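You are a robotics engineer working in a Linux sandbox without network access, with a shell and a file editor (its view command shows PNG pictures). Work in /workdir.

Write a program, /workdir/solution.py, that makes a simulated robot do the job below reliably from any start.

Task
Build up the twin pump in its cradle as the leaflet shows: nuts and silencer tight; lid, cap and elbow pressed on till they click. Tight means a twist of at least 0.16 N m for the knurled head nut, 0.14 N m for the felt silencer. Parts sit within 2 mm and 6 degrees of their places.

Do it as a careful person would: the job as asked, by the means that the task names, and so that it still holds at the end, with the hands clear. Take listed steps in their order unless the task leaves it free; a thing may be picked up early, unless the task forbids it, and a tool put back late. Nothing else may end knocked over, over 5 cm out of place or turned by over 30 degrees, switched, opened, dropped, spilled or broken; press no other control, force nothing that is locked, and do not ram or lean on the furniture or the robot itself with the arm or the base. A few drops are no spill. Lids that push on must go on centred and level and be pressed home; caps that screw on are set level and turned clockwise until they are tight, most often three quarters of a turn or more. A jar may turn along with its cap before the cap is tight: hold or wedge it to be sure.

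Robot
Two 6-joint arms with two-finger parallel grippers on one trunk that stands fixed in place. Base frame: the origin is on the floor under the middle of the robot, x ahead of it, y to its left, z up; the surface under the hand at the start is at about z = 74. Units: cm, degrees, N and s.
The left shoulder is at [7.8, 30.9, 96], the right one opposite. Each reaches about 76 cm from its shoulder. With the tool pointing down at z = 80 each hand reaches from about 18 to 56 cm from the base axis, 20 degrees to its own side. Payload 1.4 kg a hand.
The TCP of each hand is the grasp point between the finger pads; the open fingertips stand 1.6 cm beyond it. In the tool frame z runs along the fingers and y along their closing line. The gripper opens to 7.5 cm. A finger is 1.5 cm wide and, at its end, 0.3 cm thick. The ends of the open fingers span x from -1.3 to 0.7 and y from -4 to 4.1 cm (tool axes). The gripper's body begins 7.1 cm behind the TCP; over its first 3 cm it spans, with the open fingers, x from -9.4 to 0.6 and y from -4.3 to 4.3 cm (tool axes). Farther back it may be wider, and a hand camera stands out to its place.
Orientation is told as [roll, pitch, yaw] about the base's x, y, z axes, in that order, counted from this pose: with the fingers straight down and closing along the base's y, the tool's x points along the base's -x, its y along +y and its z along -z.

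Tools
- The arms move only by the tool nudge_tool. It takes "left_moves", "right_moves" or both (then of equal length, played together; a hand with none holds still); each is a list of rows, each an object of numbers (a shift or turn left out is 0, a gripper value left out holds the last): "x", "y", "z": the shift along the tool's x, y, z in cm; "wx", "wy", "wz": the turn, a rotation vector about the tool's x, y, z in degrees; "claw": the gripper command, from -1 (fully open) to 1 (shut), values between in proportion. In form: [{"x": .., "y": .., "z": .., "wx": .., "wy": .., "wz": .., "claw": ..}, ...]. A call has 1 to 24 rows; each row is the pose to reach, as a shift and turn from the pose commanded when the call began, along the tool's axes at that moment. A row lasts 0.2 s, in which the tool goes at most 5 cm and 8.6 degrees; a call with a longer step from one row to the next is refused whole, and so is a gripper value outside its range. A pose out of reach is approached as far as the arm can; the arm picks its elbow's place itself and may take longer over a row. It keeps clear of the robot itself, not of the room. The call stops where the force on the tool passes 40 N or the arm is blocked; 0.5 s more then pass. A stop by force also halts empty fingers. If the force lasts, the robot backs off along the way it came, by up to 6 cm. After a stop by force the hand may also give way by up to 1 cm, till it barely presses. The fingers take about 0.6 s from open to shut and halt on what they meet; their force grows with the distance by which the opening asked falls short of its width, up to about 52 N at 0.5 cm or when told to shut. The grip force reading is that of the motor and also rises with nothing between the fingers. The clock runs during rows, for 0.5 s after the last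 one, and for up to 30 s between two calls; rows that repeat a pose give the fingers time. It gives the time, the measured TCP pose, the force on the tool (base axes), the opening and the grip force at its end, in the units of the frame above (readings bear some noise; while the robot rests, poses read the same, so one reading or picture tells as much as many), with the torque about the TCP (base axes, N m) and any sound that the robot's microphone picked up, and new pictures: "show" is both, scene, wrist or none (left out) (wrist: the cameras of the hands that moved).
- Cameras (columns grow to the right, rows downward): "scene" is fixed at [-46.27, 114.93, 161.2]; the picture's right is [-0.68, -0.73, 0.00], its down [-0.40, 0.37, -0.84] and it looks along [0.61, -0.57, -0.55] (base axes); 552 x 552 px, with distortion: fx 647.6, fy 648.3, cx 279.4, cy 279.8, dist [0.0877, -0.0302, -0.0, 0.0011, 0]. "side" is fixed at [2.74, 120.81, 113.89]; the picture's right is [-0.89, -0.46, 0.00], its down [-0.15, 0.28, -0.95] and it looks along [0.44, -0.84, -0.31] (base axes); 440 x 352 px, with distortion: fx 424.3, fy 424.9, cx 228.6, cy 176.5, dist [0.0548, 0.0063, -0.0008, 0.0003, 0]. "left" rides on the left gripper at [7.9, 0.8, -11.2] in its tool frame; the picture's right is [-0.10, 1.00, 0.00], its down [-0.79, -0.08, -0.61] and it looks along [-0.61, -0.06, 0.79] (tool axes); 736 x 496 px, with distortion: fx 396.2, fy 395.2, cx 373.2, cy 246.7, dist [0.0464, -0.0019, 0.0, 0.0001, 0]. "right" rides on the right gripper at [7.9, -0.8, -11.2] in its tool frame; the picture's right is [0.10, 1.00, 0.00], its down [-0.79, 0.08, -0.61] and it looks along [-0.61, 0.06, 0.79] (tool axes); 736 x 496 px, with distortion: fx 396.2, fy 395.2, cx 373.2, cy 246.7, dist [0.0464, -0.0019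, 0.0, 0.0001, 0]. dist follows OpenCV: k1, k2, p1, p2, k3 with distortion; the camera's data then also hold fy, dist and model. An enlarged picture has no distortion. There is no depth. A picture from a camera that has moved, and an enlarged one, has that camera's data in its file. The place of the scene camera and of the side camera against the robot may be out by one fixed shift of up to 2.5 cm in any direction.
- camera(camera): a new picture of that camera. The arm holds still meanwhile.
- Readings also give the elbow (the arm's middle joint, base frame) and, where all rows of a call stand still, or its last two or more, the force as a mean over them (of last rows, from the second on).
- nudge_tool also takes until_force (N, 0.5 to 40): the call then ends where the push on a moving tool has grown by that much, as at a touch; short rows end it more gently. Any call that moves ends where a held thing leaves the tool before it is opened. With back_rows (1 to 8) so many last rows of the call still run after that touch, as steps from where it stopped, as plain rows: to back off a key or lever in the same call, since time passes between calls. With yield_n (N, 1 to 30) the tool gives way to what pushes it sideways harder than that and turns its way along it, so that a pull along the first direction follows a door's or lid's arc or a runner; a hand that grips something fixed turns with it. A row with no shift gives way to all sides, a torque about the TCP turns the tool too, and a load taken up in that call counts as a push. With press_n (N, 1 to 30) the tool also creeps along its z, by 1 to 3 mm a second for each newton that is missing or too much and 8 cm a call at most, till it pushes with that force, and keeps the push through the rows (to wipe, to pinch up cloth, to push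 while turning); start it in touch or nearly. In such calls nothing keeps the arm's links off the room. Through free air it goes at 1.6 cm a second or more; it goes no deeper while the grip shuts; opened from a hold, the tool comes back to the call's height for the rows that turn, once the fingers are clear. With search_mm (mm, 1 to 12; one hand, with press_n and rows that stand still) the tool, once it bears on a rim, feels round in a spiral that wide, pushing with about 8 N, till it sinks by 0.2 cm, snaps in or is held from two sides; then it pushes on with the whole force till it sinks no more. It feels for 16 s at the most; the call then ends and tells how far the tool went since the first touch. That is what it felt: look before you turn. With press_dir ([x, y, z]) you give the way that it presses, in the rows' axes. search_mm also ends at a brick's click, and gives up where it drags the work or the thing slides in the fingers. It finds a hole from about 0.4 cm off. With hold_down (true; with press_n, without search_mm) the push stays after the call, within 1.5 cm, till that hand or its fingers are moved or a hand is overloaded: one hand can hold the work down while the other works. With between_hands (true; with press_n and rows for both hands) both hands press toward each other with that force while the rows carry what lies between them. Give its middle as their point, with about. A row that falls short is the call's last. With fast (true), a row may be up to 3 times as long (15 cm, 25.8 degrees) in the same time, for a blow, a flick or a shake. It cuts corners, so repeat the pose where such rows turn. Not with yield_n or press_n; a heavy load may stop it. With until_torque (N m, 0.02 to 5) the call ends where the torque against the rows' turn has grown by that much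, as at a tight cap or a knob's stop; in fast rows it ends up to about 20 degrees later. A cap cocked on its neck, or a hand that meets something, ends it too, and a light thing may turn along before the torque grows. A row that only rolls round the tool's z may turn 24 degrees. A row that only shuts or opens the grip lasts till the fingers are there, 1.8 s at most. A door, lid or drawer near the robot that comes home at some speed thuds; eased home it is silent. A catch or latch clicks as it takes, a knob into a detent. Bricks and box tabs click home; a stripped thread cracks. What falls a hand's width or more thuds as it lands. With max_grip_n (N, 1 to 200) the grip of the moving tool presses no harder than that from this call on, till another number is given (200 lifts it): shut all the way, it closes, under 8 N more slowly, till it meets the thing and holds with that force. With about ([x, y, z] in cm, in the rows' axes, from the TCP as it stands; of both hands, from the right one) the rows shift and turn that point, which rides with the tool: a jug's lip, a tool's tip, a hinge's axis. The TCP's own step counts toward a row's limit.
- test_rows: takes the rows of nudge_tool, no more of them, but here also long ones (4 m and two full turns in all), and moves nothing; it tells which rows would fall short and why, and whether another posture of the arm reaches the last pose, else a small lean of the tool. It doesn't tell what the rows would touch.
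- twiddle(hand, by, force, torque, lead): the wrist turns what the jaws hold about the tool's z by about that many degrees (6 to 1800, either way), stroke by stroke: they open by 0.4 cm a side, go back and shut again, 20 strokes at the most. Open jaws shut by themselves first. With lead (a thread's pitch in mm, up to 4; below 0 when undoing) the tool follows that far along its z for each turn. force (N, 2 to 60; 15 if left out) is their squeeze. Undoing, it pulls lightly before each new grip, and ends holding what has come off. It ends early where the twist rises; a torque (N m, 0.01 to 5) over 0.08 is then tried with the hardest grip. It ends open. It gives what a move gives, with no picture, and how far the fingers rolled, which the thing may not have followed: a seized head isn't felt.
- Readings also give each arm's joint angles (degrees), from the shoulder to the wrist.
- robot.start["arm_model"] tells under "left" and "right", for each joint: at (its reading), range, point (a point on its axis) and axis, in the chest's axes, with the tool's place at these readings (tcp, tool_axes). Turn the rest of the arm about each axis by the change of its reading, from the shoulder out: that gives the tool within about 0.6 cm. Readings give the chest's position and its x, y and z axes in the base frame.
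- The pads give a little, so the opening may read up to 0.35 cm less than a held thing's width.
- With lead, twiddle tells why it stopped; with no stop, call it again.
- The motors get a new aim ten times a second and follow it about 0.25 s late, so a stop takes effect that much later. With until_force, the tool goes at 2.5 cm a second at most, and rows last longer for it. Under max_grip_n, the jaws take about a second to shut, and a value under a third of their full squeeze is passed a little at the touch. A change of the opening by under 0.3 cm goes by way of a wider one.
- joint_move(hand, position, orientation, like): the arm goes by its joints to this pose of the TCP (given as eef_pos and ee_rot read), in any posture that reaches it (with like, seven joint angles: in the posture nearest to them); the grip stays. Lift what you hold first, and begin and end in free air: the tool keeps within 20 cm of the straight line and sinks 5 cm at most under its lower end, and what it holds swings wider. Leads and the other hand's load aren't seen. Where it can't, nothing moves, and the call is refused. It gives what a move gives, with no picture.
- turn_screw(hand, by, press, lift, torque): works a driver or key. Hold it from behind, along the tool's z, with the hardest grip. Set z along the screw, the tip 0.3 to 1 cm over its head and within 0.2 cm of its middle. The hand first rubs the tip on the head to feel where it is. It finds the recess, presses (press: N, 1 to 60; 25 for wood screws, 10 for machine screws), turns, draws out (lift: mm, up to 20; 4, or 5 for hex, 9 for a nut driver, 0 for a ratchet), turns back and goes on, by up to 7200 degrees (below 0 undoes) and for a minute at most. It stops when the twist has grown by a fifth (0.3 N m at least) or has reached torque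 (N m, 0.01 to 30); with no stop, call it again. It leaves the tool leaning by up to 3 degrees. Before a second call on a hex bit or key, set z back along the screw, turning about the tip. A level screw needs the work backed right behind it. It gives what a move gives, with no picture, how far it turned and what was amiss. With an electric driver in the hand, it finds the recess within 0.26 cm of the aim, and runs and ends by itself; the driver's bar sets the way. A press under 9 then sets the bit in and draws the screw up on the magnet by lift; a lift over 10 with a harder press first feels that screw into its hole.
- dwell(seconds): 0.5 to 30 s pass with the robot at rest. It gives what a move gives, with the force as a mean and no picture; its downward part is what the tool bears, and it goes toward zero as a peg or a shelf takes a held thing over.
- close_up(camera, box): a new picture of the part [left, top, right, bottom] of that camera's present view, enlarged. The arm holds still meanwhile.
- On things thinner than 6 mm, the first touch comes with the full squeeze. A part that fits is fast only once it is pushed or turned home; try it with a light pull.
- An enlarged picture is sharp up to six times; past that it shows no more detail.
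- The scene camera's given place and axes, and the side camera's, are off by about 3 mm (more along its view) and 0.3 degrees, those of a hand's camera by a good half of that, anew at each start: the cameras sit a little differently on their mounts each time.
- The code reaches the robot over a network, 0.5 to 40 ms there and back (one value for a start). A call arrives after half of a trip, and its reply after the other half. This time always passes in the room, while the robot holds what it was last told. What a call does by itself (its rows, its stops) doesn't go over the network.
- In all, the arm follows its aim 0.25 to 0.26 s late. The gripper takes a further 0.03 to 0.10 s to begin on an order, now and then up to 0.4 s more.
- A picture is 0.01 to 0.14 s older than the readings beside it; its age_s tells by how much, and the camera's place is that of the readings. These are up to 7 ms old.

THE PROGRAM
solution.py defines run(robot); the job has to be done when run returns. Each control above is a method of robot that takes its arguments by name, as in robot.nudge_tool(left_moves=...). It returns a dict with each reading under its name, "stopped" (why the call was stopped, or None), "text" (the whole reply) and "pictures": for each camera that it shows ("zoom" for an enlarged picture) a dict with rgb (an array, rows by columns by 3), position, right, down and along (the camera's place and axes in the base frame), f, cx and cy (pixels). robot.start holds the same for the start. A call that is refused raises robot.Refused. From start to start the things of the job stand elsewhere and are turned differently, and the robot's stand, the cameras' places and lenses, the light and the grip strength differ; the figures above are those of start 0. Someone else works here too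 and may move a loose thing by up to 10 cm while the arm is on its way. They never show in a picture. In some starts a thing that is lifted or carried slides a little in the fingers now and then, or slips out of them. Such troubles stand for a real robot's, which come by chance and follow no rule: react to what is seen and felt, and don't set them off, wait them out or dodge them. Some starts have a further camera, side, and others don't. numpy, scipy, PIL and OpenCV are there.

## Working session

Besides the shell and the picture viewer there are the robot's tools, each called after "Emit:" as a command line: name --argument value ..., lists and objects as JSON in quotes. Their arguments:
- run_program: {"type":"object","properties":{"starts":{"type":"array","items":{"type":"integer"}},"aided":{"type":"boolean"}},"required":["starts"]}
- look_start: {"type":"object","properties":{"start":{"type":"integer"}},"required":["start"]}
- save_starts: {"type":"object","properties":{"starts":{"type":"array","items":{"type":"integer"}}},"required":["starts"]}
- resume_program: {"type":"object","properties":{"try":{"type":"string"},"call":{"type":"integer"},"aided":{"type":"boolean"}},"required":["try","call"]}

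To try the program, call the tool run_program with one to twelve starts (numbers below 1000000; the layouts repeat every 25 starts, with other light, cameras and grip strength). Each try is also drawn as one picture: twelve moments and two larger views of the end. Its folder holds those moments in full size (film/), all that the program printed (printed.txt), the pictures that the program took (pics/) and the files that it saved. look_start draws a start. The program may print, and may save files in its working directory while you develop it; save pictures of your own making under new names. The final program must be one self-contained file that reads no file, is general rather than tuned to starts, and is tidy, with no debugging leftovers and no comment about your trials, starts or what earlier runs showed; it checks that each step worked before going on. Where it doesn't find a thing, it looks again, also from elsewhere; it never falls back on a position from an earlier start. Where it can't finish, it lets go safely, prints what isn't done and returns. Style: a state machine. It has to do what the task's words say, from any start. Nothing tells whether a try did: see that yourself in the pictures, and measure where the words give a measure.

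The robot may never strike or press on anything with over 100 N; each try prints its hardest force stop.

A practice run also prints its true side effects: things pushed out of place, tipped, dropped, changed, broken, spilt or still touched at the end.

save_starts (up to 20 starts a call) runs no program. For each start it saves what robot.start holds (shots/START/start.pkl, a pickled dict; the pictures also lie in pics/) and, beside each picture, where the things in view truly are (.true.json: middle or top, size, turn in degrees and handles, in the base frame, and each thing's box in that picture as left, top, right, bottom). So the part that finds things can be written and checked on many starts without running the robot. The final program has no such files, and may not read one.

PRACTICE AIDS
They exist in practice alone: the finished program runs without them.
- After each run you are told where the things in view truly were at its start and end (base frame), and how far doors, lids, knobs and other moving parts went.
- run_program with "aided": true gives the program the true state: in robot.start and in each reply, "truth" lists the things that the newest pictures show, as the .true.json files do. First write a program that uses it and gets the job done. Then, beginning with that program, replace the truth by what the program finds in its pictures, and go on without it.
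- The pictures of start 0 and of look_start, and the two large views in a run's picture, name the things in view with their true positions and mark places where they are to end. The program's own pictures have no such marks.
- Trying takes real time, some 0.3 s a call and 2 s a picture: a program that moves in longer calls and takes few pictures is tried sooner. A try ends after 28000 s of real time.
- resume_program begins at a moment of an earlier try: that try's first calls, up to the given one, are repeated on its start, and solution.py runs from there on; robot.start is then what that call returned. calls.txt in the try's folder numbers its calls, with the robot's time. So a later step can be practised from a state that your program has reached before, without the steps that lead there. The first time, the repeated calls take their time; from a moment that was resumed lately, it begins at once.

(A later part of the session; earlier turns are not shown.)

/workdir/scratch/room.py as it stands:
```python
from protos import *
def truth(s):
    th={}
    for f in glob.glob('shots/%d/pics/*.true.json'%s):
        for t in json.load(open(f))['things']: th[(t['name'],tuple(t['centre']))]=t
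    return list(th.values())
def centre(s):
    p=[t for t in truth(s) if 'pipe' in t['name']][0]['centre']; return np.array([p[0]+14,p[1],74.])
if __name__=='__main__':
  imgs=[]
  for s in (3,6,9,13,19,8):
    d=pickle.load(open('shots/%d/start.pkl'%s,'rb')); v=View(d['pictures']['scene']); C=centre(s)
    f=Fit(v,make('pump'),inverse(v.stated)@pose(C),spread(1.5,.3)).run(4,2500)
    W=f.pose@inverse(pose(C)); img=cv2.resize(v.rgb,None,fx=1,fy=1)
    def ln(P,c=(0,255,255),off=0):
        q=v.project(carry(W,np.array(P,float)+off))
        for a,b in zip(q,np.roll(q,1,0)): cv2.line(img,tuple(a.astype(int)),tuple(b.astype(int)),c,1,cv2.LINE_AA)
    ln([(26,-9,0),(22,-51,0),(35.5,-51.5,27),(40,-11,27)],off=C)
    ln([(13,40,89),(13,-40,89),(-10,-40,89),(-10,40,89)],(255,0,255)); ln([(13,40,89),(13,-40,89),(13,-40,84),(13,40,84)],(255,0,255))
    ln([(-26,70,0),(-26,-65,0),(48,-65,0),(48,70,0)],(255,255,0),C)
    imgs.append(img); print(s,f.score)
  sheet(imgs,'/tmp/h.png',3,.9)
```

```bash
cd /workdir && cat src/f_bench.py src/e_route.py
```

```text
# ---------------------------------------------------------------- what stands on the table

def upright_poses(places, yaws, z):
    """Level poses at each of the places with each of the yaws."""
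    poses = np.array([pose([0, 0, z], yaw=yaw) for yaw in yaws])[None].repeat(len(places), 0)
    poses[..., :2, 3] = np.asarray(places)[:, None, :2]
    return poses.reshape(-1, 4, 4)


class Bench:
    """What is known of the table: the pump with its fitted parts, the loose parts and the furniture."""

    NEAR_EDGE = 16.5
    BARE_PUMP = pump_shape()

    def __init__(self, gauge):
        self.gauge = gauge
        self.loose, self.fitted, self.fixtures = [], [], []
        self.leaflets = self.votes = None

    # -- the pump and the furniture

    def find_pump(self, view, camera):
        """Looks for the cradle anywhere on the table. Returns the fit of the pump, or None."""
        poses = inverse(camera) @ upright_poses(np.mgrid[25:70, -60:60].reshape(2, -1).T, [0], BED)
        match, shown = CRADLE_PAINT.match(view, poses)
        best = np.argmax(match * (shown > 0.6))
        fit = Fit(view, self.BARE_PUMP, poses[best], spread([1.5, 1.5, 1.0], [1.0, 1.0, 3.0])).run()
        return fit if match[best] > 0.55 and fit.score > 0.55 else None

    def place_pump(self, where):
        self.gauge.place_pump(pose([*where[:2, 3], BED], yaw=yaw_of(where)))
        places = np.mgrid[16:32:1.0, -48:49:1.5].reshape(2, -1).T + where[:2, 3]
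        self.leaflets = upright_poses(places, range(-12, 13, 3), TABLE)
        self.votes = np.zeros(len(self.leaflets))

    def note_leaflet(self, view, camera, cover):
        """Adds up, for each place where the leaflet may stand, how well its rim fits this picture."""
        hidden = self.mask(view, camera, Shape().add(cover, camera), 25.0)
        inward = unit(np.clip(LEAFLET_RIM, [0.6, -20, 2], [14.3, 20, 26]) - LEAFLET_RIM)
        poses = inverse(camera) @ self.leaflets
        for points, gain, loss in ((LEAFLET_RIM + 0.9 * inward, 1, 1), (LEAFLET_RIM - 1.1 * inward, -1, 0)):
            seen = points @ poses[:, :3, :3].transpose(0, 2, 1) + poses[:, None, :3, 3]
            pixels = view.project(seen)
            cells = pixels.clip(0, view.size - 1).astype(int)
            shown = view.holds(pixels) & (seen[..., 2] > 5) & ~hidden[cells[..., 1], cells[..., 0]]
            paper = view.colour("paper", pixels)
            self.votes += (shown * (gain * paper - loss * (1 - paper))).sum(1)

    def furniture(self):
        """The robot's trunk, the wall, the rails at the table's ends and the leaflet."""
        shape = Shape().add(TRUNK)
        if self.leaflets is None:
            return shape
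        x, y = self.gauge.pump[:2, 3]
        shape.prism(outline(4, 300, 0, (x + 49, y)), TABLE, 200)
        for end in (y - 66, y + 67):
            shape.prism(outline(80, 6, 0, (x + 12, end)), TABLE, TABLE + 5)
            shape.prism(outline(10, 8, 0, (x + 45, end)), TABLE, 200)
        likely = self.leaflets[self.votes >= self.votes.max() - 3]
        corners = LEAFLET.solids[0].corners
        return shape.solid(np.concatenate([carry(where, corners) for where in likely[::len(likely) // 40 + 1]]))

    def assembly(self, without=None):
        """The pump with the parts fitted so far, in its own frame."""
        shape = Shape().add(self.BARE_PUMP)
        for part in self.fitted:
            if part is not without:
                shape.add(part.kind.shape, part.pose)
        return shape

    def obstacles(self, without=None):
        shape = self.furniture()
        if self.leaflets is None:
            return shape.prism(outline(70, 200, 0, (55, 0)), TABLE, TABLE + 19)
        shape.add(self.assembly(without), self.gauge.pump, edges=False)
        for fixture, where in self.fixtures:
            shape.add(fixture, where, edges=False)
        for part in self.loose:
            if part is not without:
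                shape.add(part.kind.shape, part.pose, edges=False)
        return shape

    def blinds(self):
        """What may hide loose parts."""
        return self.furniture().add(self.assembly(), self.gauge.pump, edges=False)

    def floor(self, spacing):
        """A grid over the table top that is within reach, and which of its points are free of furniture."""
        x, y = self.gauge.pump[:2, 3]
        grid = np.stack(np.meshgrid(np.arange(self.NEAR_EDGE + 1, x + 42, spacing), np.arange(y - 60, y + 61, spacing),
                                    [TABLE], indexing="ij"), -1)[:, :, 0]
        reach = np.hypot(grid[..., 0] - 6, np.abs(grid[..., 1]) - 30)
        return grid, (reach < 79) & (np.abs(carry(inverse(self.gauge.pump), grid)[..., :2]) > [6.5, 11.3]).any(-1)

    # -- loose parts

    def parts(self, kind):
        """The loose parts of a kind, upright or fallen."""
        return [part for part in self.loose if part.kind.upright is kind]

    @staticmethod
    def mask(view, camera, blinds, depth=None):
        """The pixels at which something stands before the table."""
        columns, rows = np.meshgrid(*(np.arange(0, count, 4) + 1.5 for count in view.size))
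        rays = view.rays(np.c_[columns.ravel(), rows.ravel()]) @ camera[:3, :3].T
        if depth is None:
            depth = ((camera[2, 3] - TABLE - 0.1) / np.maximum(-rays[:, 2], 0.2))[:, None]
        hidden = blinds.hides(camera[:3, 3], camera[:3, 3] + rays * depth, 0.12).reshape(columns.shape)
        return cv2.dilate(hidden.astype(np.uint8), np.ones((2, 2))).repeat(4, 0).repeat(4, 1) > 0

    @staticmethod
    def well_seen(lens, camera, points, far=55.0):
        """Which of these points lie in the picture, near enough and steeply enough below the camera."""
        seen = carry(inverse(camera), points)
        distance = np.linalg.norm(seen, axis=-1)
        steep = camera[2, 3] - points[..., 2] > np.minimum(0.012 * distance, 0.55) * distance
        return (seen[..., 2] > 4) & lens.holds(lens.project(seen)) & (distance < far) & steep

    def candidates(self, view, camera, hidden, kind, rest):
        """Poses at which the colours of this kind show, the best first."""
        spacing = 0.3 if kind.radius < 3 else 0.45
        grid, free = self.floor(spacing)
        colour, probes, _ = kind.paint.groups[0]
        tops = grid + UP * (rest + probes[0, :, 2].mean())
        free &= self.well_seen(view, camera, tops)
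        pixels = view.project(carry(inverse(camera), tops[free]))
        cells = pixels.astype(int)
        coloured = np.zeros(free.shape, np.uint8)
        coloured[free] = (view.colour(colour, pixels) > 0.5) & ~hidden[cells[:, 1], cells[:, 0]]
        away = cv2.distanceTransform(1 - coloured, cv2.DIST_L2, 3) * spacing
        hollow = kind in (SLEEVE, GASKET)
        poses = upright_poses(grid[free & (away < (2.6 if hollow else 0.5))], range(0, kind.period or 1, 15), TABLE + rest)
        match, shown = kind.paint.match(view, inverse(camera) @ poses, hidden)
        match *= (shown > 0.65) * (0.9 + 0.1 * shown)
        order = np.argsort(-match)[:(match > 0.72).sum()]
        return poses[order]

    def scan(self, view, camera, cover, kinds):
        """Brings the list of loose parts up to date with a picture, looking for parts of these kinds."""
        hidden = self.mask(view, camera, self.blinds().add(cover, camera))
        for part in self.loose:
            if self.should_show(view, camera, hidden, part):
                part.belief -= 1
        self.loose = [part for part in self.loose if part.belief > 0]
        explained = Shape()
        for kind in KINDS:
            for form in [kind] + kind.fallen:
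                if form in kinds:
                    self.spot(view, camera, cover, hidden, form, Shape().add(explained))
            for part in self.parts(kind):
                explained.add(part.body(), part.pose, edges=False)
        self.note_fixtures()

    def spot(self, view, camera, cover, hidden, kind, explained):
        """Enters the parts of one kind that show where nothing `explained` does."""
        eye = camera[:3, 3]
        for rest in kind.rests:
            poses = self.candidates(view, camera, hidden, kind, rest)
            for _ in range(6):
                rays = poses[:, :3, 3] + UP * kind.height - eye
                poses = poses[~explained.hides(eye, eye + rays * (TABLE - eye[2]) / rays[:, 2:], 0.2)]
                if not len(poses):
                    break
                part = Part(kind, poses[0], rest)
                if self.identify(view, camera, cover, hidden, part):
                    self.note(part)
                    explained.add(part.body(), part.pose, edges=False)
                apart = np.linalg.norm(poses[:, :2, 3] - poses[0, :2, 3], axis=1) > 0.6 * kind.radius + 0.6
                turned = poses[:, :3, 0] @ poses[0, :3, 0] < 0.9
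                poses = poses[apart | turned & (kind is not kind.upright)]

    def identify(self, view, camera, cover, hidden, part):
        """Tells whether a supposed part is truly there, and sets its pose and rank by its edges."""
        kind, worth = part.kind, 1 / (1 + (norm(part.place - camera[:3, 3]) / 70) ** 2)
        for known in self.loose:
            turned = wrap(yaw_of(known.pose) - yaw_of(part.pose), kind.period or 1e-6)
            if known.kind is kind and norm(known.place - part.place) < 0.8 and abs(turned) < 15 and known.rank > 0.8 * worth:
                return True
        doubt = spread([0.35, 0.35, 0.12], [2 * kind.LEAN, 2 * kind.LEAN, 8 if kind.period else 0.1])
        fit = Fit(view, kind.shape, inverse(camera) @ part.pose, doubt, cover).run(1, 400)
        paints = [kind.paint, STAND_PAINT] if part.fixture is STAND else [kind.paint]
        match = min(paint.match(view, fit.pose[None], hidden)[0][0] for paint in paints)
        part.pose, part.rank = camera @ fit.pose, fit.score * match * worth
        return fit.score > 0.62 and match > 0.75

    def note(self, part):
        """Enters a sighting: as a known part, or as a new one that takes the place of doubtful, less marked ones."""
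        rivals = [known for known in self.loose if known.clashes(part)]
        twins = [known for known in rivals if known.kind.upright is part.kind.upright]
        if twins:
            twins[0].confirm(part)
            self.loose = [known for known in self.loose if known not in twins[1:]]
        elif all(known.belief < 3 and KINDS.index(known.kind.upright) > KINDS.index(part.kind.upright) for known in rivals):
            self.loose = [known for known in self.loose if known not in rivals] + [part]

    def should_show(self, view, camera, hidden, part):
        """Tells whether nothing keeps this part from showing in the picture, and yet its colours don't."""
        corners = carry(part.pose, part.kind.hull)
        others = Shape()
        for other in self.loose:
            if other is not part:
                others.add(other.kind.shape, other.pose, edges=False)
        if not self.well_seen(view, camera, corners, 45).all() or others.hides(camera[:3, 3], corners, 0.5).any():
            return False
        near = upright_poses(part.place[:2] + np.mgrid[-1:1.1:0.25, -1:1.1:0.25].reshape(2, -1).T,
                             [yaw_of(part.pose)], part.place[2])
        match, shown = part.kind.paint.match(view, inverse(camera) @ near, hidden)
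        return shown.min() > 0.95 and match.max() < 0.6

    def note_fixtures(self):
        """The pipe's holder and the gaskets' stands stay where these parts were seen on them."""
        for part in self.loose:
            if part.fixture and part.belief > 1:
                self.fixtures = [(shape, where) for shape, where in self.fixtures if norm((where[:3, 3] - part.place)[:2]) > 4]
                self.fixtures.append((part.fixture, shifted(part.level, -part.rest * UP)))

# ---------------------------------------------------------------- room to move

class Space:
    """The room that an arm has among obstacles, with a given opening and load."""

    ROOMY, HIGH = 1.7, 7.8

    def __init__(self, arm, obstacles, width, load=None):
        self.arm, self.obstacles = arm, obstacles
        self.hand = self.centres, self.radii = hand_balls(arm.side, width)
        self.low = self.centres[:, 2] > -0.5
        if load is not None:
            self.centres = np.r_[self.centres, load]
            self.radii = np.r_[self.radii, np.zeros(len(load))]
            self.low = np.r_[self.low, np.ones(len(load), bool)]

    def gaps(self, joints, enough=ROOMY, graze=0.0):
        """The narrowest gap at each posture. Fingertips and load may come `graze` nearer to the table."""
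        return np.minimum(*self.room(joints, enough, graze))

    def room(self, joints, enough=ROOMY, graze=0.0):
        """For each posture, the gap to the obstacles and the height over the table."""
        tools = self.arm.true(joints)
        centres = self.centres @ tools[:, :3, :3].transpose(0, 2, 1) + tools[:, None, :3, 3]
        places, axes, _ = self.arm.chain.forward(joints)
        motor = -self.arm.chain.sign * axes[:, 4]
        links = [places[:, 2] + share * (places[:, 3] - places[:, 2]) for share in (0.3, 0.5, 0.7, 0.85, 1.0)]
        links += [places[:, 3:5].mean(1), places[:, 4] + 3.5 * motor, places[:, 4] + 6.5 * motor]
        centres = np.concatenate([centres, np.stack(links, 1)], 1)
        radii = np.r_[self.radii, np.full(len(links), 4.6)]
        above = centres[..., 2] - radii - TABLE + graze * np.r_[self.low, np.zeros(len(links))]
        gaps = np.minimum(self.obstacles.gaps(centres, radii, enough).min(1), self.own_gaps(joints, enough))
        return gaps, above.min(1)

    def own_gaps(self, joints, enough):
        """How near the hand comes to the trunk and to its own arm, by the readings, as the robot itself judges it."""
        (centres, radii), (places, _, tools) = self.hand, self.arm.chain.forward(joints)
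        centres = centres @ tools[:, :3, :3].transpose(0, 2, 1) + tools[:, None, :3, 3]
        upper, offsets = unit(places[:, 2:3] - places[:, 1:2]), centres - places[:, 1:2]
        along = (offsets * upper).sum(2, keepdims=True).clip(0, Chain.UPPER)
        gaps = [np.linalg.norm(offsets - along * upper, axis=2) - radii - 5.5,
                np.linalg.norm((centres - self.arm.chain.foot)[..., :2], axis=2) - radii - 6.6,
                TRUNK.gaps(centres, radii, enough + 0.9) - 0.9]
        return np.min(gaps, (0, 2))

    def route(self, start, goal):
        """Readings along a clear way between two postures, or None."""
        ends = np.array([start, goal])
        end_gaps, end_heights = self.room(ends)
        end_places = self.arm.chain.tool(ends)[:, :3, 3]
        if end_gaps[1] < -0.4 or self.arm.slack(goal) < -1.5:
            return None

        def leg(a, b):
            count = int(np.abs((b - a) * [1.0, 1.0, 0.8, 0.5, 0.4, 0.3]).max() / 1.2) + 1
            return a + np.outer(np.arange(1, count + 1) / count, b - a)

        def clear(joints):
            away = np.linalg.norm(self.arm.chain.tool(joints)[:, None, :3, 3] - end_places, axis=2)
            gaps, heights = self.room(joints)
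            roomy = gaps >= np.minimum((end_gaps - 0.15 + 0.15 * away).min(1), self.ROOMY - 0.2)
            high = heights >= np.minimum((end_heights - 0.5 + 0.25 * away).min(1), self.HIGH)
            return roomy & high & (self.arm.slack(joints) > min(self.arm.slack(ends).min() - 0.1, 0))

        if clear(leg(start, goal)).all():
            return leg(start, goal)
        random = np.random.default_rng(0)
        for count, wander in ((60, 1.0), (150, 1.6)):
            nodes = start + np.outer(random.uniform(-0.5, 1.5, count).clip(0, 1), goal - start)
            change = random.normal(size=(count, 6)) * [4, 0, 9, 6, 4, 8] * wander
            change[:, 1] = -random.uniform(2, 32 * wander, count)
            change[:, 3] -= change[:, 1] * random.uniform(0.3, 1, count) + change[:, 2]
            nodes = nodes + change
            raised = np.array([shifted(tool, UP * rise) for tool in self.arm.true(ends) for rise in (2, 4, 7, 11, 16)])
            nodes = np.r_[self.arm.joints_for(raised), nodes]
            nodes = nodes[self.arm.slack(nodes) > 3]
            nodes = np.r_[ends, nodes[clear(nodes)]]
            lengths = np.linalg.norm((nodes[:, None] - nodes) * [1.0, 1.0, 0.8, 0.5, 0.4, 0.3], axis=2) + 4
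            lengths[0, 1] = lengths[1, 0] = np.inf
            checked = set()
            for _ in range(4 * count):
                total, before = dijkstra(np.where(np.isfinite(lengths), lengths, 0), indices=1, return_predecessors=True)
                if not np.isfinite(total[0]):
                    break
                stops = [0]
                while stops[-1] != 1:
                    stops.append(before[stops[-1]])
                for a, b in zip(stops, stops[1:]):
                    if (a, b) not in checked and not clear(leg(nodes[a], nodes[b])).all():
                        lengths[a, b] = lengths[b, a] = np.inf
                        break
                    checked.add((a, b))
                else:
                    return np.concatenate([leg(nodes[a], nodes[b]) for a, b in zip(stops, stops[1:])])
        return None
```

```bash
cd /workdir && cat src/d_arm.py
```

```text
# ---------------------------------------------------------------- the arms

class Chain:
    """The links of one arm. All methods take any number of postures at once."""

    UPPER, FORE, BEND, WRIST, HAND, ASIDE = 26.4, 25.23, 13.77, 7.39, 16.64, 4.39
    LOW = np.array([-148.0, -88.0, BEND + 11, -88.0, 2.0, -118.0])
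    HIGH = np.array([173.0, 118.0, 175.0, 88.0, 178.0, 118.0])

    def __init__(self, side):
        self.sign = 1.0 if side == "right" else -1.0
        self.foot = np.array([6.0, -30.0 * self.sign, 96.0])

    def forward(self, joints):
        """The places and the axes of the joints, and the tool's pose."""
        swing, lift, elbow, nod, sway, roll = np.radians(np.moveaxis(np.asarray(joints, float), -1, 0))[..., None]
        out = np.cos(swing) * [1, 0, 0] + np.sin(swing) * [0, self.sign, 0]
        across = np.cross(UP, out)

        def lean(angle):
            return np.sin(angle) * out + np.cos(angle) * UP
        pitch = lift + elbow + nod
        shoulder = self.foot + 2 * out
        middle = shoulder + self.UPPER * lean(lift)
        wrist = middle + self.FORE * lean(lift + elbow - np.radians(self.BEND))
        knuckle = wrist + self.WRIST * lean(pitch)
        z = lean(pitch) * np.sin(sway) + across * self.sign * np.cos(sway)
        flat = lean(pitch + np.pi / 2)
        x = flat * np.cos(roll) + np.cross(z, flat) * self.sign * np.sin(roll)
        tool = np.zeros(z.shape[:-1] + (4, 4))
        tool[..., :3, :] = np.stack([x, np.cross(z, x), z, knuckle + self.HAND * z + self.ASIDE * x], -1)
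        tool[..., 3, 3] = 1
        places = np.stack([shoulder - 2 * out, shoulder, middle, wrist, knuckle, knuckle], -2)
        axes = np.stack([self.sign * np.cross(out, across), across, across, across, self.sign * flat, self.sign * z], -2)
        return places, axes, tool

    def tool(self, joints):
        return self.forward(joints)[2]

    def solve(self, tool):
        """The joint angles for a pose of the tool; out of reach, the elbow is straight."""
        x, z = tool[..., :3, 0], tool[..., :3, 2]
        knuckle = tool[..., :3, 3] - self.HAND * z - self.ASIDE * x - self.foot
        out = unit(knuckle * [1, 1, 0])
        pitch = np.arctan2((z * out).sum(-1), z[..., 2]) % (2 * np.pi)
        sway = np.arcsin(np.clip((z * np.cross(UP, out)).sum(-1), -1, 1))
        far = (knuckle * out).sum(-1) - 2 - self.WRIST * np.sin(pitch)
        high = knuckle[..., 2] - self.WRIST * np.cos(pitch)
        fold = (far ** 2 + high ** 2 - self.UPPER ** 2 - self.FORE ** 2) / (2 * self.UPPER * self.FORE)
        fold = np.arccos(np.clip(fold, -1, 1))
        lift = np.arctan2(far, high) - np.arctan2(self.FORE * np.sin(fold), self.UPPER + self.FORE * np.cos(fold))
        elbow = fold + np.radians(self.BEND)
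        flat = out * np.cos(pitch)[..., None] - UP * np.sin(pitch)[..., None]
        roll = np.arctan2((x * np.cross(z, flat)).sum(-1), (x * flat).sum(-1))
        return np.degrees(np.stack([self.sign * np.arctan2(out[..., 1], out[..., 0]), lift, elbow, pitch - lift - elbow,
                                    np.pi / 2 - self.sign * sway, self.sign * roll], -1))

    def slack(self, joints):
        """Degrees left to the nearest joint limit."""
        return np.minimum(joints - self.LOW, self.HIGH - joints).min(-1)

    def rates(self, joints, point):
        """How a point that rides with the tool shifts and turns for each joint's degree, in base axes."""
        places, axes, _ = self.forward(joints)
        return np.r_[np.radians(np.cross(axes, point - places)).T, axes.T]

    def torques(self, joints):
        """The torque of the arm's weight on each joint, in N m."""
        places, axes, tool = self.forward(joints)
        hand = tool[..., :3, :] @ [-2, 0, -12, 1]
        masses = ((places[..., 1:3, :].mean(-2), 1.0, 2), (places[..., 2:4, :].mean(-2), 1.0, 3),
                  (places[..., 4, :], 0.6, 4), (hand, 0.7, 6))
        return sum((np.cross(where[..., None, :] - places, -0.098 * mass * UP) * axes).sum(-1) * (np.arange(6) < count)
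                   for where, mass, count in masses)


class Gauge:
    """Kalman filter of how the true arms differ from their readings, and of where the pump stands.

    Per arm it holds the joints' zero errors and their give under load, a step of the arm's foot,
    a step of the tool, and a further step of the tool that holds only near the present posture.
    """

    ZERO, GIVE, FOOT, TOOL, LOCAL = (slice(6 * k, 6 * k + 6) for k in range(5))
    PUMP = slice(60, 66)
    LOCAL_DOUBT = np.array([0.06, 0.06, 0.06, 0.2, 0.2, 0.2])

    def __init__(self):
        doubt = np.r_[[2.6] * 6, 0.01, 0.12, 0.25, 0.5, 0.5, 0.4, 0.15, 0.15, 0.15, 0.3, 0.6, 0.2,
                      0.08, 0.08, 0.12, 0.25, 0.25, 0.25, self.LOCAL_DOUBT]
        state = np.zeros(30)
        state[self.GIVE] = 0.0, 0.03, 0.1, 0.6, 1.0, 0.4
        self.state = np.r_[state, state, np.zeros(6)]
        self.doubt = np.diag(np.r_[doubt, doubt, np.full(6, 1e-3)] ** 2)
        self.pump_origin = None

    @property
    def pump(self):
        return self.pump_origin @ step(self.state[self.PUMP])

    def place_pump(self, where):
        self.pump_origin = where
        self.state[self.PUMP] = 0
        self.doubt[self.PUMP, :] = self.doubt[:, self.PUMP] = 0
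        self.doubt[self.PUMP, self.PUMP] = spread([2, 2, 0.06], [0.1, 0.1, 4])

    def learn(self, rows, total, offset, left):
        """Takes in a result `offset` with covariance `left`, where `total` was its covariance beforehand."""
        gain = self.doubt @ rows.T @ np.linalg.inv(total)
        self.state += gain @ offset
        self.doubt -= gain @ (total - left) @ gain.T
        self.doubt = (self.doubt + self.doubt.T) / 2

    def fade(self, first, keep):
        """Lets the local step of the arm whose states begin at `first` fade after a move."""
        local = np.arange(first + self.LOCAL.start, first + self.LOCAL.stop)
        self.state[local] *= keep
        self.doubt[local, :] *= keep
        self.doubt[:, local] *= keep
        self.doubt[local, local] += (1 - keep ** 2) * self.LOCAL_DOUBT ** 2


class Arm:
    """One arm: its readings, its true pose, and moves that allow for the friction in its joints."""

    OPEN = 7.5
    TIPS = np.array([0.0, 0.0, 1.5])
    FRICTION = np.array([0.22, 0.72, 0.52, 0.5, 0.5, 0.38])
    PLAY = np.array([0.15, 0.03, 0.0, 0.0, 0.08, 0.03])
    JERK = np.array([0.08, 0.14, 0.14, 0.14, 0.08, 0.12])
    SAG = np.array([0.5, 1.4, 1.3, 1.5, 3.0, 2.0])
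    STIFFNESS = np.radians([80, 80, 80, 10, 10, 10])
    SUBSETS = np.array(list(itertools.product((0.0, 1.0), repeat=6)))

    def __init__(self, robot, side, gauge):
        self.robot, self.side, self.gauge = robot, side, gauge
        self.chain = Chain(side)
        self.first = 0 if side == "left" else 30
        self.mount = camera_mount(side)
        self.friction, self.sag = self.FRICTION.copy(), np.zeros(6)
        self.joints, self.clicks = None, 0
        self.take(robot.start)
        self.aim, self.astray = self.joints.copy(), True
        # The joints' errors are known to all but cancel at the fingertips.
        posture = np.array([0.0, 26.0, 94.0, 60.0, 90.0, 0.0])
        rows = self.sensitivity(posture)[:3]
        miss = step_of(inverse(self.true(posture)) @ shifted(self.chain.tool(posture), -0.4 * UP))[:3]
        total, noise = rows @ gauge.doubt @ rows.T, 0.3 ** 2 * np.eye(3)
        share = total @ np.linalg.inv(total + noise)
        gauge.learn(rows, total, share @ miss, share @ noise)

    # -- readings and true poses

    def take(self, reply):
        turned = Rotation.from_euler("xyz", reply[self.side + "_ee_rot"], degrees=True).as_matrix()
        joints = self.chain.solve(pose(reply[self.side + "_eef_pos"], turned @ DOWNWARD))
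        if self.joints is not None:
            self.gauge.fade(self.first, 0.98 * np.exp(-norm(joints - self.joints) / 25))
        self.joints = joints
        self.width = float(reply[self.side + "_width"])
        self.force = np.array(reply[self.side + "_wrist_force"], float)
        self.reply = reply
        heard = reply.get("text", "").partition("heard:")[2]
        self.clicks += "snap" in heard or "click" in heard

    def errors(self, part):
        return self.gauge.state[self.first:self.first + 30][part]

    def foot_step(self):
        foot = pose(self.chain.foot)
        return foot @ step(self.errors(Gauge.FOOT)) @ inverse(foot)

    def bend(self, joints):
        return self.errors(Gauge.ZERO) + self.errors(Gauge.GIVE) * self.chain.torques(joints)

    def true(self, joints):
        """The tool's true pose at these readings."""
        return self.foot_step() @ self.chain.tool(joints + self.bend(joints)) @ step(
            self.errors(Gauge.TOOL) + self.errors(Gauge.LOCAL))

    def joints_for(self, tool):
        """The readings at which the tool truly has this pose."""
        links = self.chain.solve(inverse(self.foot_step()) @ tool @ inverse(
            step(self.errors(Gauge.TOOL) + self.errors(Gauge.LOCAL))))
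        return links - self.bend(links - self.errors(Gauge.ZERO))

    def slack(self, joints):
        return np.minimum(self.chain.slack(joints), (joints + self.bend(joints))[..., 2] - Chain.LOW[2])

    @property
    def links(self):
        """The readings less the play in the gears."""
        return self.joints - self.PLAY * np.clip((self.aim - self.joints) / 0.3, -1, 1)

    @property
    def tool(self):
        return self.true(self.links)

    @property
    def camera(self):
        return self.tool @ self.mount

    def sensitivity(self, joints):
        """How the tool's true pose, as a step in its own frame, changes with the gauge's states."""
        tool = self.true(joints)
        rates = np.kron(np.eye(2), tool[:3, :3].T) @ self.chain.rates(joints + self.bend(joints), tool[:3, 3])
        rows = np.zeros((6, len(self.gauge.state)))
        rows[:, self.first:self.first + 30] = np.c_[
            rates, rates * self.chain.torques(joints), adjoint(inverse(tool) @ pose(self.chain.foot)), np.eye(6), np.eye(6)]
        return rows

    # -- moves

    def claw(self, width):
        return float(np.clip(1 - 2 * width / self.OPEN, -1, 1))

    def send(self, aims, width=None, **options):
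        """Plays these joint aims as rows of one call. False if it was stopped or fell short."""
        back = inverse(self.chain.tool(self.aim))
        rows = [dict(zip(("x", "y", "z", "wx", "wy", "wz"), map(float, step_of(back @ tool))))
                for tool in self.chain.tool(np.array(aims))]
        if width is not None:
            rows = [dict(row, claw=self.claw(width)) for row in rows]
        self.take(self.robot.nudge_tool(**{self.side + "_moves": rows}, **options))
        self.aim = np.array(aims[-1])
        if self.reply["stopped"] or "out of reach" in self.reply["text"] or np.abs(self.aim - self.joints).max() > 14:
            self.aim, self.astray = self.joints.copy(), True
            return False
        return True

    def leads(self, way):
        """How far the aims must run ahead for the joints to move this way against their friction."""
        return np.where(way == 0, self.aim - self.joints, self.sag + way * self.friction)

    def learn_leads(self, way):
        """Takes note of how far the joints lag after they have moved this way in free air."""
        miss = self.aim - self.joints - self.leads(way)
        usual = miss.clip(-0.4, 0.4)
        self.sag = np.clip(self.sag + 0.15 * usual + 0.7 * (miss - usual).clip(-self.SAG / 2, self.SAG / 2), -self.SAG, self.SAG)
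        self.astray = self.astray or (np.abs(self.sag) >= self.SAG).any()
        self.friction = np.clip(self.friction + 0.06 * usual * way, 0.5 * self.FRICTION, 1.6 * self.FRICTION)

    def strain(self, force, point, joints):
        """How far the aims must lie beyond the joints for a point of the tool to push with this force."""
        rates = self.chain.rates(joints, carry(self.chain.tool(joints), point))
        return np.degrees(rates[:3].T @ force) / 100 / self.STIFFNESS

    def follow(self, path, pace=4.0, push=None, **options):
        """Moves through these readings, gently at both ends, at `pace` cm a row at most. False if stopped.

        With `push`, the fingertips bear down with so many newtons all along.
        """
        path, stride = np.r_[[self.joints], path], 3 if options.get("fast") else 1
        tools = self.chain.tool(path)
        shifts = np.linalg.norm(np.diff(tools[:, :3, 3], axis=0), axis=1)
        turns = Rotation.from_matrix(tools[:-1, :3, :3].transpose(0, 2, 1) @ tools[1:, :3, :3]).magnitude()
        swings = np.abs(np.diff(path[:, :3], axis=0)).max(1)
        needs = [shifts / pace, np.degrees(turns) / min(1.7 * pace + 1, 7.5 * stride), swings / min(1.5 + 2 * pace, 8)]
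        run = np.r_[0, np.cumsum(np.max(needs, 0) + 1e-6)]
        ease = 2.5 if path[-1, 2] < 70 and run[-1] > 1.5 else 1.0
        count = int(np.ceil(run[-1] + (1 + ease) / 2))
        speeds = np.minimum(np.minimum(np.arange(count) + 0.5, (np.arange(count)[::-1] + 0.5) / ease), 1.0)
        marks = np.r_[0, np.cumsum(speeds)] * run[-1] / speeds.sum()
        stations = np.stack([np.interp(marks, run, column) for column in path.T], 1)
        aims, turning, change = [], stations[0], np.zeros(6)
        idle = self.aim - self.joints if push is None else self.sag
        for station in stations[1:]:
            moved = np.abs(station - turning) > 0.08
            change = np.where(moved, np.where((station - turning) * change > 0, change, 0) + station - turning, change)
            turning = np.where(moved, station, turning)
            aims.append(station + np.where(change == 0, idle, self.leads(np.sign(change)))
                        + self.strain(-(push or 0) * UP, self.TIPS, station))
        while len(aims):
            rows = self.short_rows(aims, stride)
            aims = rows[24:]
            if not self.send(rows[:24], **options):
                return False
        if push is None and run[-1] > 3:
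            self.learn_leads(np.sign(change) * (np.abs(change) > 1))
        return True

    def short_rows(self, aims, stride=1):
        """Keeps the aims short of the joints' ends, and splits rows that would be refused as too long."""
        rows, pending = [self.aim], list(np.clip(aims, Chain.LOW - 1.5, Chain.HIGH + 1.5)[::-1])
        while pending:
            move = step_of(inverse(self.chain.tool(rows[-1])) @ self.chain.tool(pending[-1]))
            if max(norm(move[:3]) / 4.8, norm(move[3:]) / 8.4) > stride:
                pending.append((rows[-1] + pending[-1]) / 2)
            else:
                rows.append(pending.pop())
        return rows[1:]

    def glide(self, goal, pace=1.5, **options):
        """Moves the tool straight to a true pose. False if it was stopped."""
        return self.follow(self.joints_for(between(self.tool, goal)), pace, **options)

    def eased(self, tools):
        """The readings along these poses, as far as they go, with the tool leaning outward where the arm needs it."""
        across = np.cross(unit((tools[0, :3, 3] - self.chain.foot) * [1, 1, 0]), UP) @ tools[0, :3, :3]
        joints = self.joints_for(tools[:, None] @ np.array([swung(self.TIPS, lean * across) for lean in range(25)]))
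        fits = self.slack(joints) > min(self.slack(self.joints) - 0.3, 1.0)
        count = max(np.argmin(np.r_[fits.any(1), False]), 1)
        return joints[np.arange(count), np.maximum.accumulate(fits.argmax(1))[:count]]

    def miss(self, goal, point):
        """What is left to go, in base axes, at a point of the tool."""
        tool = self.tool
        return np.r_[carry(goal, point) - carry(tool, point), turn_of(goal[:3, :3] @ tool[:3, :3].T)]

    def rates(self, point):
        return self.chain.rates(self.joints, carry(self.chain.tool(self.joints), point))

    def best_change(self, miss, point, scales):
        """The change of the joints that best removes the miss, sparing joints whose jerks would do more harm."""
        rates = self.rates(point) / scales[:, None]
        used = rates * self.SUBSETS[:, None, :]
        changes = np.linalg.solve(used.transpose(0, 2, 1) @ used + 0.02 * np.eye(6),
                                  (used.transpose(0, 2, 1) @ (miss / scales))[..., None])[..., 0]
        costs = ((changes @ rates.T - miss / scales) ** 2).sum(1) + self.SUBSETS @ ((self.JERK * rates) ** 2).sum(0)
        return changes[np.argmin(costs[1:]) + 1]

    def creep(self, goal, point, scales):
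        """One small move toward a true pose, in free air."""
        change = self.best_change(self.miss(goal, point), point, scales)
        before, way = self.joints, np.sign(change)
        aim = self.links + change + self.leads(way) + self.PLAY * way
        aim = np.where(way * (aim - self.aim) < np.abs(change) * 0.6, self.aim + 0.6 * change, aim)
        self.send(self.short_rows([np.where(way == 0, self.aim, aim)]))
        self.learn_leads(way * (way * (self.joints - before) > 0.25))

    def settle(self, goal, point=(0, 0, 0), across=0.06, along=0.12, angle=1.0, tries=8):
        """Brings a point of the tool to its place in free air, within these bounds. True if it got there."""
        scales = np.array([across, across, along, angle, angle, 0.7 * angle])
        for attempt in range(tries + 1):
            miss = self.miss(goal, point) / scales
            if max(norm(miss[:2]), abs(miss[2]), norm(miss[3:])) < 1 + 0.08 * attempt:
                return True
            if attempt < tries:
                self.creep(goal, point, scales)
        return False

    def bear(self, force, point):
        """Makes a point of the tool push with this force, in base axes, from where it is."""
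        aim = self.joints + self.sag + self.strain(force, point, self.joints)
        self.send(self.short_rows([(self.aim + aim) / 2, aim]))

    def relax(self):
        self.bear(np.zeros(3), self.TIPS)

    def grip(self, width, rows=1):
        self.send([self.aim] * rows, width)

    def regain(self):
        """Makes the aim known again after the robot has moved it by itself. Needs free air."""
        aim = self.chain.tool(self.aim)
        angles = Rotation.from_matrix(aim[:3, :3] @ DOWNWARD).as_euler("xyz", degrees=True)
        with contextlib.suppress(self.robot.Refused):
            self.take(self.robot.joint_move(hand=self.side, position=aim[:3, 3].tolist(), orientation=angles.tolist(),
                                            like=list(self.reply[self.side + "_joint angles"])))
            self.astray, self.sag = False, np.zeros(6)

    # -- pictures

    def picture(self):
        return View(self.robot.camera(camera=self.side)["pictures"][self.side])

    def close_up(self, lens, points, sharpness=55.0):
        """An enlarged picture of these points of the camera's frame, with at most so many pixels to the cm."""
        pixels = lens.project(points).clip(0, lens.size - 1)
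        least = lens.focal[0] / (sharpness * points[:, 2].mean())
        size = np.clip(max((np.ptp(pixels, axis=0) / lens.size).max() * 1.1, least), 0.17, 1) * lens.size
        corner = np.clip((pixels.min(0) + pixels.max(0) - size) / 2, 0, lens.size - size)
        box = [int(value) for value in np.r_[corner, corner + size]]
        return View(self.robot.close_up(camera=self.side, box=box)["pictures"]["zoom"])
```

```bash
cd /workdir && cat load.py replay.py scratch/offline.py scratch/dry.py; ls runs | tail -15
```

```text
"""dev: loads src modules into one namespace"""
import glob,os,pickle,sys,time,json
for _f in sorted(glob.glob(os.environ.get('SRC','/workdir/src')+'/*.py')):
    exec(compile(open(_f).read(),_f,'exec'),globals())
def overlay(fit,where=None,img=None,col=None,scale=1):
    where=fit.pose if where is None else where
    img=cv2.resize(fit.view.rgb,None,fx=scale,fy=scale,interpolation=cv2.INTER_CUBIC) if img is None else img
    P,T=fit.visible(where)
    if len(P):
        px,n,_=fit.linearise(where,P,T); pl,w=fit.view.peaks(px,n,5,fit.shape.contrast); ok=(w*np.exp(-.5*(pl/1.2)**2)).max(1)>0.25
        for p,o in zip(px,ok):
            cv2.circle(img,tuple(int(round(((v+.5)*scale-.5)*8)) for v in p),9,col or ((0,255,255) if o else (255,0,255)),-1,cv2.LINE_AA,3)
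    return img
def sheet(imgs,out,cols=2,scale=1.0,labels=None):
    imgs=[cv2.resize(i,None,fx=scale,fy=scale,interpolation=cv2.INTER_AREA) for i in imgs]
    h=max(i.shape[0] for i in imgs); w=max(i.shape[1] for i in imgs)
    W=np.zeros((h*((len(imgs)+cols-1)//cols),w*cols,3),np.uint8)
    for k,i in enumerate(imgs):
        y,x=(k//cols)*h,(k%cols)*w; W[y:y+i.shape[0],x:x+i.shape[1]]=i
        if labels: cv2.putText(W,str(labels[k]),(x+3,y+14),0,.45,(255,255,0),1,cv2.LINE_AA)
    cv2.imwrite(out,W[...,::-1])
np.set_printoptions(precision=2,suppress=True,linewidth=170)
"""offline: job=at(run,call) -> state of last checkpoint with the joints of that call; view,hand=pic(job,run,call)"""
from dev import *
import re, dev
from PIL import Image
import __main__
class Refused(Exception): pass
__main__.Refused=Refused
def folder(run): return glob.glob('/workdir/runs/%s*'%run)[0]
def at(run,call):
    d=folder(run); n=max(k for k in (int(os.path.basename(f)[:-4]) for f in glob.glob(d+'/ck/*.pkl')) if k<=call)
    job=U(open('%s/ck/%d.pkl'%(d,n),'rb')).load(); last=None
    for b in open(d+'/texts.txt').read().split('\n#'):
        k=int(re.match(r'#?(\d+)',b).group(1))
        if k>call: break
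        if k>n: last=b
    if last:
        for h in job.hands:
            g=lambda name: json.loads(re.search(r'%s_%s: (.*)'%(h.side,name),last).group(1))
            try:
                j=h.joints.copy(); h.take({h.side+'_'+k:g(k) for k in('eef_pos','ee_rot','width','wrist_force')})
                if np.abs(h.joints-j).max()>0.2: h.aim=h.joints.copy()
            except AttributeError: pass
    return job
def files(run):
    d=folder(run); cs=[int(l.split()[0]) for l in open(d+'/calls.txt') if re.search('camera|close_up',l)]
    return dict(zip(cs,sorted((f for f in glob.glob(d+'/pics/*.png') if '/000_' not in f),key=lambda f:int(os.path.basename(f).split('_')[0]))))
def pic(job,run,call):
    f=files(run)[call]; p=json.load(open(f[:-3]+'json')); p['rgb']=np.array(Image.open(f).convert('RGB'))
    v=View(p); return v,min(job.hands,key=lambda h:norm(h.camera[:3,3]-p['position']))
def calls(run,a,b,what='left|right|zoom'):
    return [c for c,f in files(run).items() if a<=c<=b and re.search(what,os.path.basename(f))]
def crop(view,camera,point,half=60,img=None):
    c=view.project(carry(inverse(camera),np.array([point],float)))[0].astype(int); I=np.pad(view.rgb if img is None else img,((300,300),(300,300),(0,0)))
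    c=c.clip(-200,view.size+200)+300; return I[c[1]-half:c[1]+half,c[0]-half:c[0]+half]
"""offline Job with true layout; no robot"""
from load import *
from room import truth,centre
class Fake:
    class Refused(Exception): pass
    def __init__(s,st): s.start=pickle.load(open('/workdir/shots/%d/start.pkl'%st,'rb'))
NM={'sleeve':SLEEVE,'plate':PLATE,'reed':REED,'gasket':GASKET,'black':BLACK_HEAD,'silver':SILVER_HEAD,'pipe':PIPE,'capacitor':CAPACITOR,'nut':NUT,'silencer':SILENCER}
def make_job(st):
    job=Job(Fake(st)); b=job.bench; C=centre(st)
    b.gauge.state[:]=0
    b.place_pump(pose(C)); v=View(job.robot.start['pictures']['scene'])
    f=b.find_pump(v,v.stated); b.note_leaflet(v,b.gauge.pump@inverse(f.pose),Shape())
    for t in truth(st):
        k=[v for n,v in NM.items() if n in t['name']][0]
        rest={GASKET:1.7,PIPE:0.3}.get(k,0.0)
        b.loose.append(Part(k,pose([*t['centre'][:2],TABLE+rest],yaw=t['yaw']+90+180*(k is SILVER_HEAD)),rest))
    for p in b.loose: p.belief=4
    b.note_fixtures(); job.fitter=job.hands[0 if C[1]>0 else 1]
    for h in job.hands:
        sg=h.chain.sign; h.joints=h.joints_for(pose([22,-52*sg,102],leaning(-50*sg,5))); h.aim=h.joints.copy()
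    return job
if __name__=='__main__':
  for st in map(int,sys.argv[1:]):
    job=make_job(st); out=[]; t0=time.process_time(); worst=0
    while job.steps:
        k=job.step.kind; seat=job.step.seat
        for rnd in range(6):
            parts=[p for p in job.bench.loose if p.kind is k]
            if not parts: break
            t1=time.process_time(); P=Planner(job.bench,job.fitter,job.step)
            if not P.seatings: out.append('NOSEAT '+k.name); break
            pl=P.plan(); worst=max(worst,time.process_time()-t1)
            if pl is None or rnd==5:
                part=parts[0]; r=[np.hypot(*(part.place-h.chain.foot)[:2]) for h in job.hands]; h=job.hands[np.argmin(r)]
                out.append('FAIL:%s(%.0f,%.0f r%.0f yaw%.0f)'%(k.name,*(part.place-job.bench.gauge.pump[:3,3])[:2],min(r),wrap(yaw_of(part.pose)-heading(part.place-h.chain.foot),180)))
                job.bench.loose.remove(part); break
            if pl.then=='bring': job.bench.loose.remove(pl.part); break
            out.append('%s:%s%s%d'%(pl.then[0],k.name[:3],pl.hand.side[0].upper(),pl.grasp.tilt))
            if pl.then=="drag": out[-1]+="(r%.0f,%.0f,d%.1f c%.0f)"%(np.hypot(*(pl.part.place-pl.hand.chain.foot)[:2]),norm(pl.target),pl.grasp.depth,pl.cost); pl.part.pose=shifted(pl.part.pose,pl.target)
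            else: pl.part.pose,pl.part.rest=pl.target,0.0
        job.bench.fitted.append(Part(k,seat)); job.steps.pop(0)
    print(st,job.bench.gauge.pump[:2,3].round(),' '.join(out),'%.0fs/%.0f'%(time.process_time()-t0,worst),flush=True)
"""kinematic dry run of the whole job: no pictures, ideal contacts"""
from offline import *
import offline, traceback
class Dry(Fake):
    def __init__(s,st):
        Fake.__init__(s,st); s.t=0; s.n=0; s.job=None; s.w={'left':7.5,'right':7.5}; s.tq=0.1
    def reply(s):
        o={'stopped':None,'text':'','time_s':s.t}
        for h in s.job.hands:
            T=s.cmd[h.side]; o[h.side+'_eef_pos']=T[:3,3]; o[h.side+'_ee_rot']=Rotation.from_matrix(T[:3,:3]@DOWNWARD).as_euler('xyz',degrees=True)
            o[h.side+'_width']=s.w[h.side]; o[h.side+'_wrist_force']=[0,0,0]; o[h.side+'_ft_torque']=[0,0,s.tq]; o[h.side+'_joint angles']=[0]*7
        return o
    def nudge_tool(s,**k):
        side='left' if 'left_moves' in k else 'right'; rows=k[side+'_moves']; T0=s.cmd[side]; last=np.eye(4); h=[h for h in s.job.hands if h.side==side][0]
        if not 1<=len(rows)<=24: raise s.Refused('rows')
        for r in rows:
            P=step(np.array([r[c] for c in('x','y','z','wx','wy','wz')])); d=step_of(inverse(last)@P); f=3 if k.get('fast') else 1; last=P
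            if norm(d[:3])>5*f or norm(d[3:])>8.6*f: raise s.Refused('long row')
            if 'claw' in r: s.w[side]=(1-r['claw'])*3.75 or s.job.plan.grasp.width-0.15
            q=h.chain.solve(T0@P)
            if h.chain.slack(q)<-2.1: print('  LIMIT',s.job.state,q)
            if s.job.state not in('take','drag','insert','start_thread','screw','release','stage'):
                g=Space(h,h.obstacles(),s.w[side]).gaps(q[None],1.0,2.0)[0]
                if g<0.1: print('  TIGHT',s.job.state,s.job.step.kind.name,round(g,2))
        s.cmd[side]=T0@last; s.t+=.5+.2*len(rows); s.n+=1
        return s.reply()
    def joint_move(s,**k): return s.reply()
offline.Fake=Dry
Arm.FRICTION=Arm.FRICTION*1e-3; Arm.PLAY=Arm.PLAY*0; Arm.STIFFNESS=Arm.STIFFNESS*1e3
Hand.picture=Hand.zoom=Hand.look_around=lambda *a:None
Hand.see_part=Hand.see_pump=lambda *a:True
Hand.see_hold=lambda s,v:s.feel_hold()
def seated(s,part,*a):
    if part.kind.fastening=='screw' and a: part.pose=shifted(part.pose,-.2*UP); s.robot.tq=0.6 if (part.pose-s.robot.job.plan.target)[2,3]<0.1 else 0.1
    return True
Hand.see_seated=seated
def enter(s,seat,depth,limit):
    s.glide(shifted(s.gauge.pump@seat,UP*(s.part.kind.lead-.4)*(s.part.kind.fastening=='screw'))@inverse(s.hold)); s.clicks+=1; s.robot.tq=0.1
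Hand.enter=enter; Hand.touch_down=lambda s,g:s.glide(g)
def extra(job,st):
    rng=np.random.default_rng(st+SEED); b=job.bench
    for k in(LID,CAP,ELBOW,SILENCER,NUT,NUT,NUT,NUT,REED,REED,SLEEVE,SLEEVE,PLATE,PLATE,CAPACITOR,GASKET,GASKET):
        if k in job.lacking():
            grid,free=b.floor(1.0); P=grid[free]; P=P[(np.hypot(P[:,0]-6,abs(P[:,1])-30)<(60 if k is not SILENCER else 55))&(P[:,0]>23)]
            P=P[b.obstacles().gaps(P+UP,k.radius,4)>3.5]
            b.loose.append(Part(k,pose(P[rng.integers(len(P))],yaw=rng.uniform(0,360))))
SEED=int(os.environ.get('SEED',0))
if __name__=='__main__':
  for st in map(int,sys.argv[1:]):
    job=make_job(st); r=job.robot; r.job=job; r.cmd={h.side:h.chain.tool(h.aim) for h in job.hands}; extra(job,st); t0=time.process_time()
    job.state='choose'; job.search=lambda *a:None; [setattr(p,'belief',4) for p in job.bench.loose]; job.mishaps=(Trouble,r.Refused); keep=None
    try:
        while job.state:
            keep=[(p.kind.name,(p.place-job.bench.gauge.pump[:3,3])[:2].round(1),round(yaw_of(p.pose))) for p in job.bench.loose if job.steps and p.kind is job.step.kind] or keep
            job.advance()
    except Exception: traceback.print_exc()
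    print('==',st,len(job.bench.fitted),keep if job.steps else '','calls',r.n,'t %.0f cpu %.0f'%(r.t,time.process_time()-t0),flush=True)
028_start119
028_start122
028_start124
029_start127
029_start129
029_start132
029_start133
029_start135
029_start136
029_start137
029_start140
029_start141
029_start145
029_start146
029_start148
```

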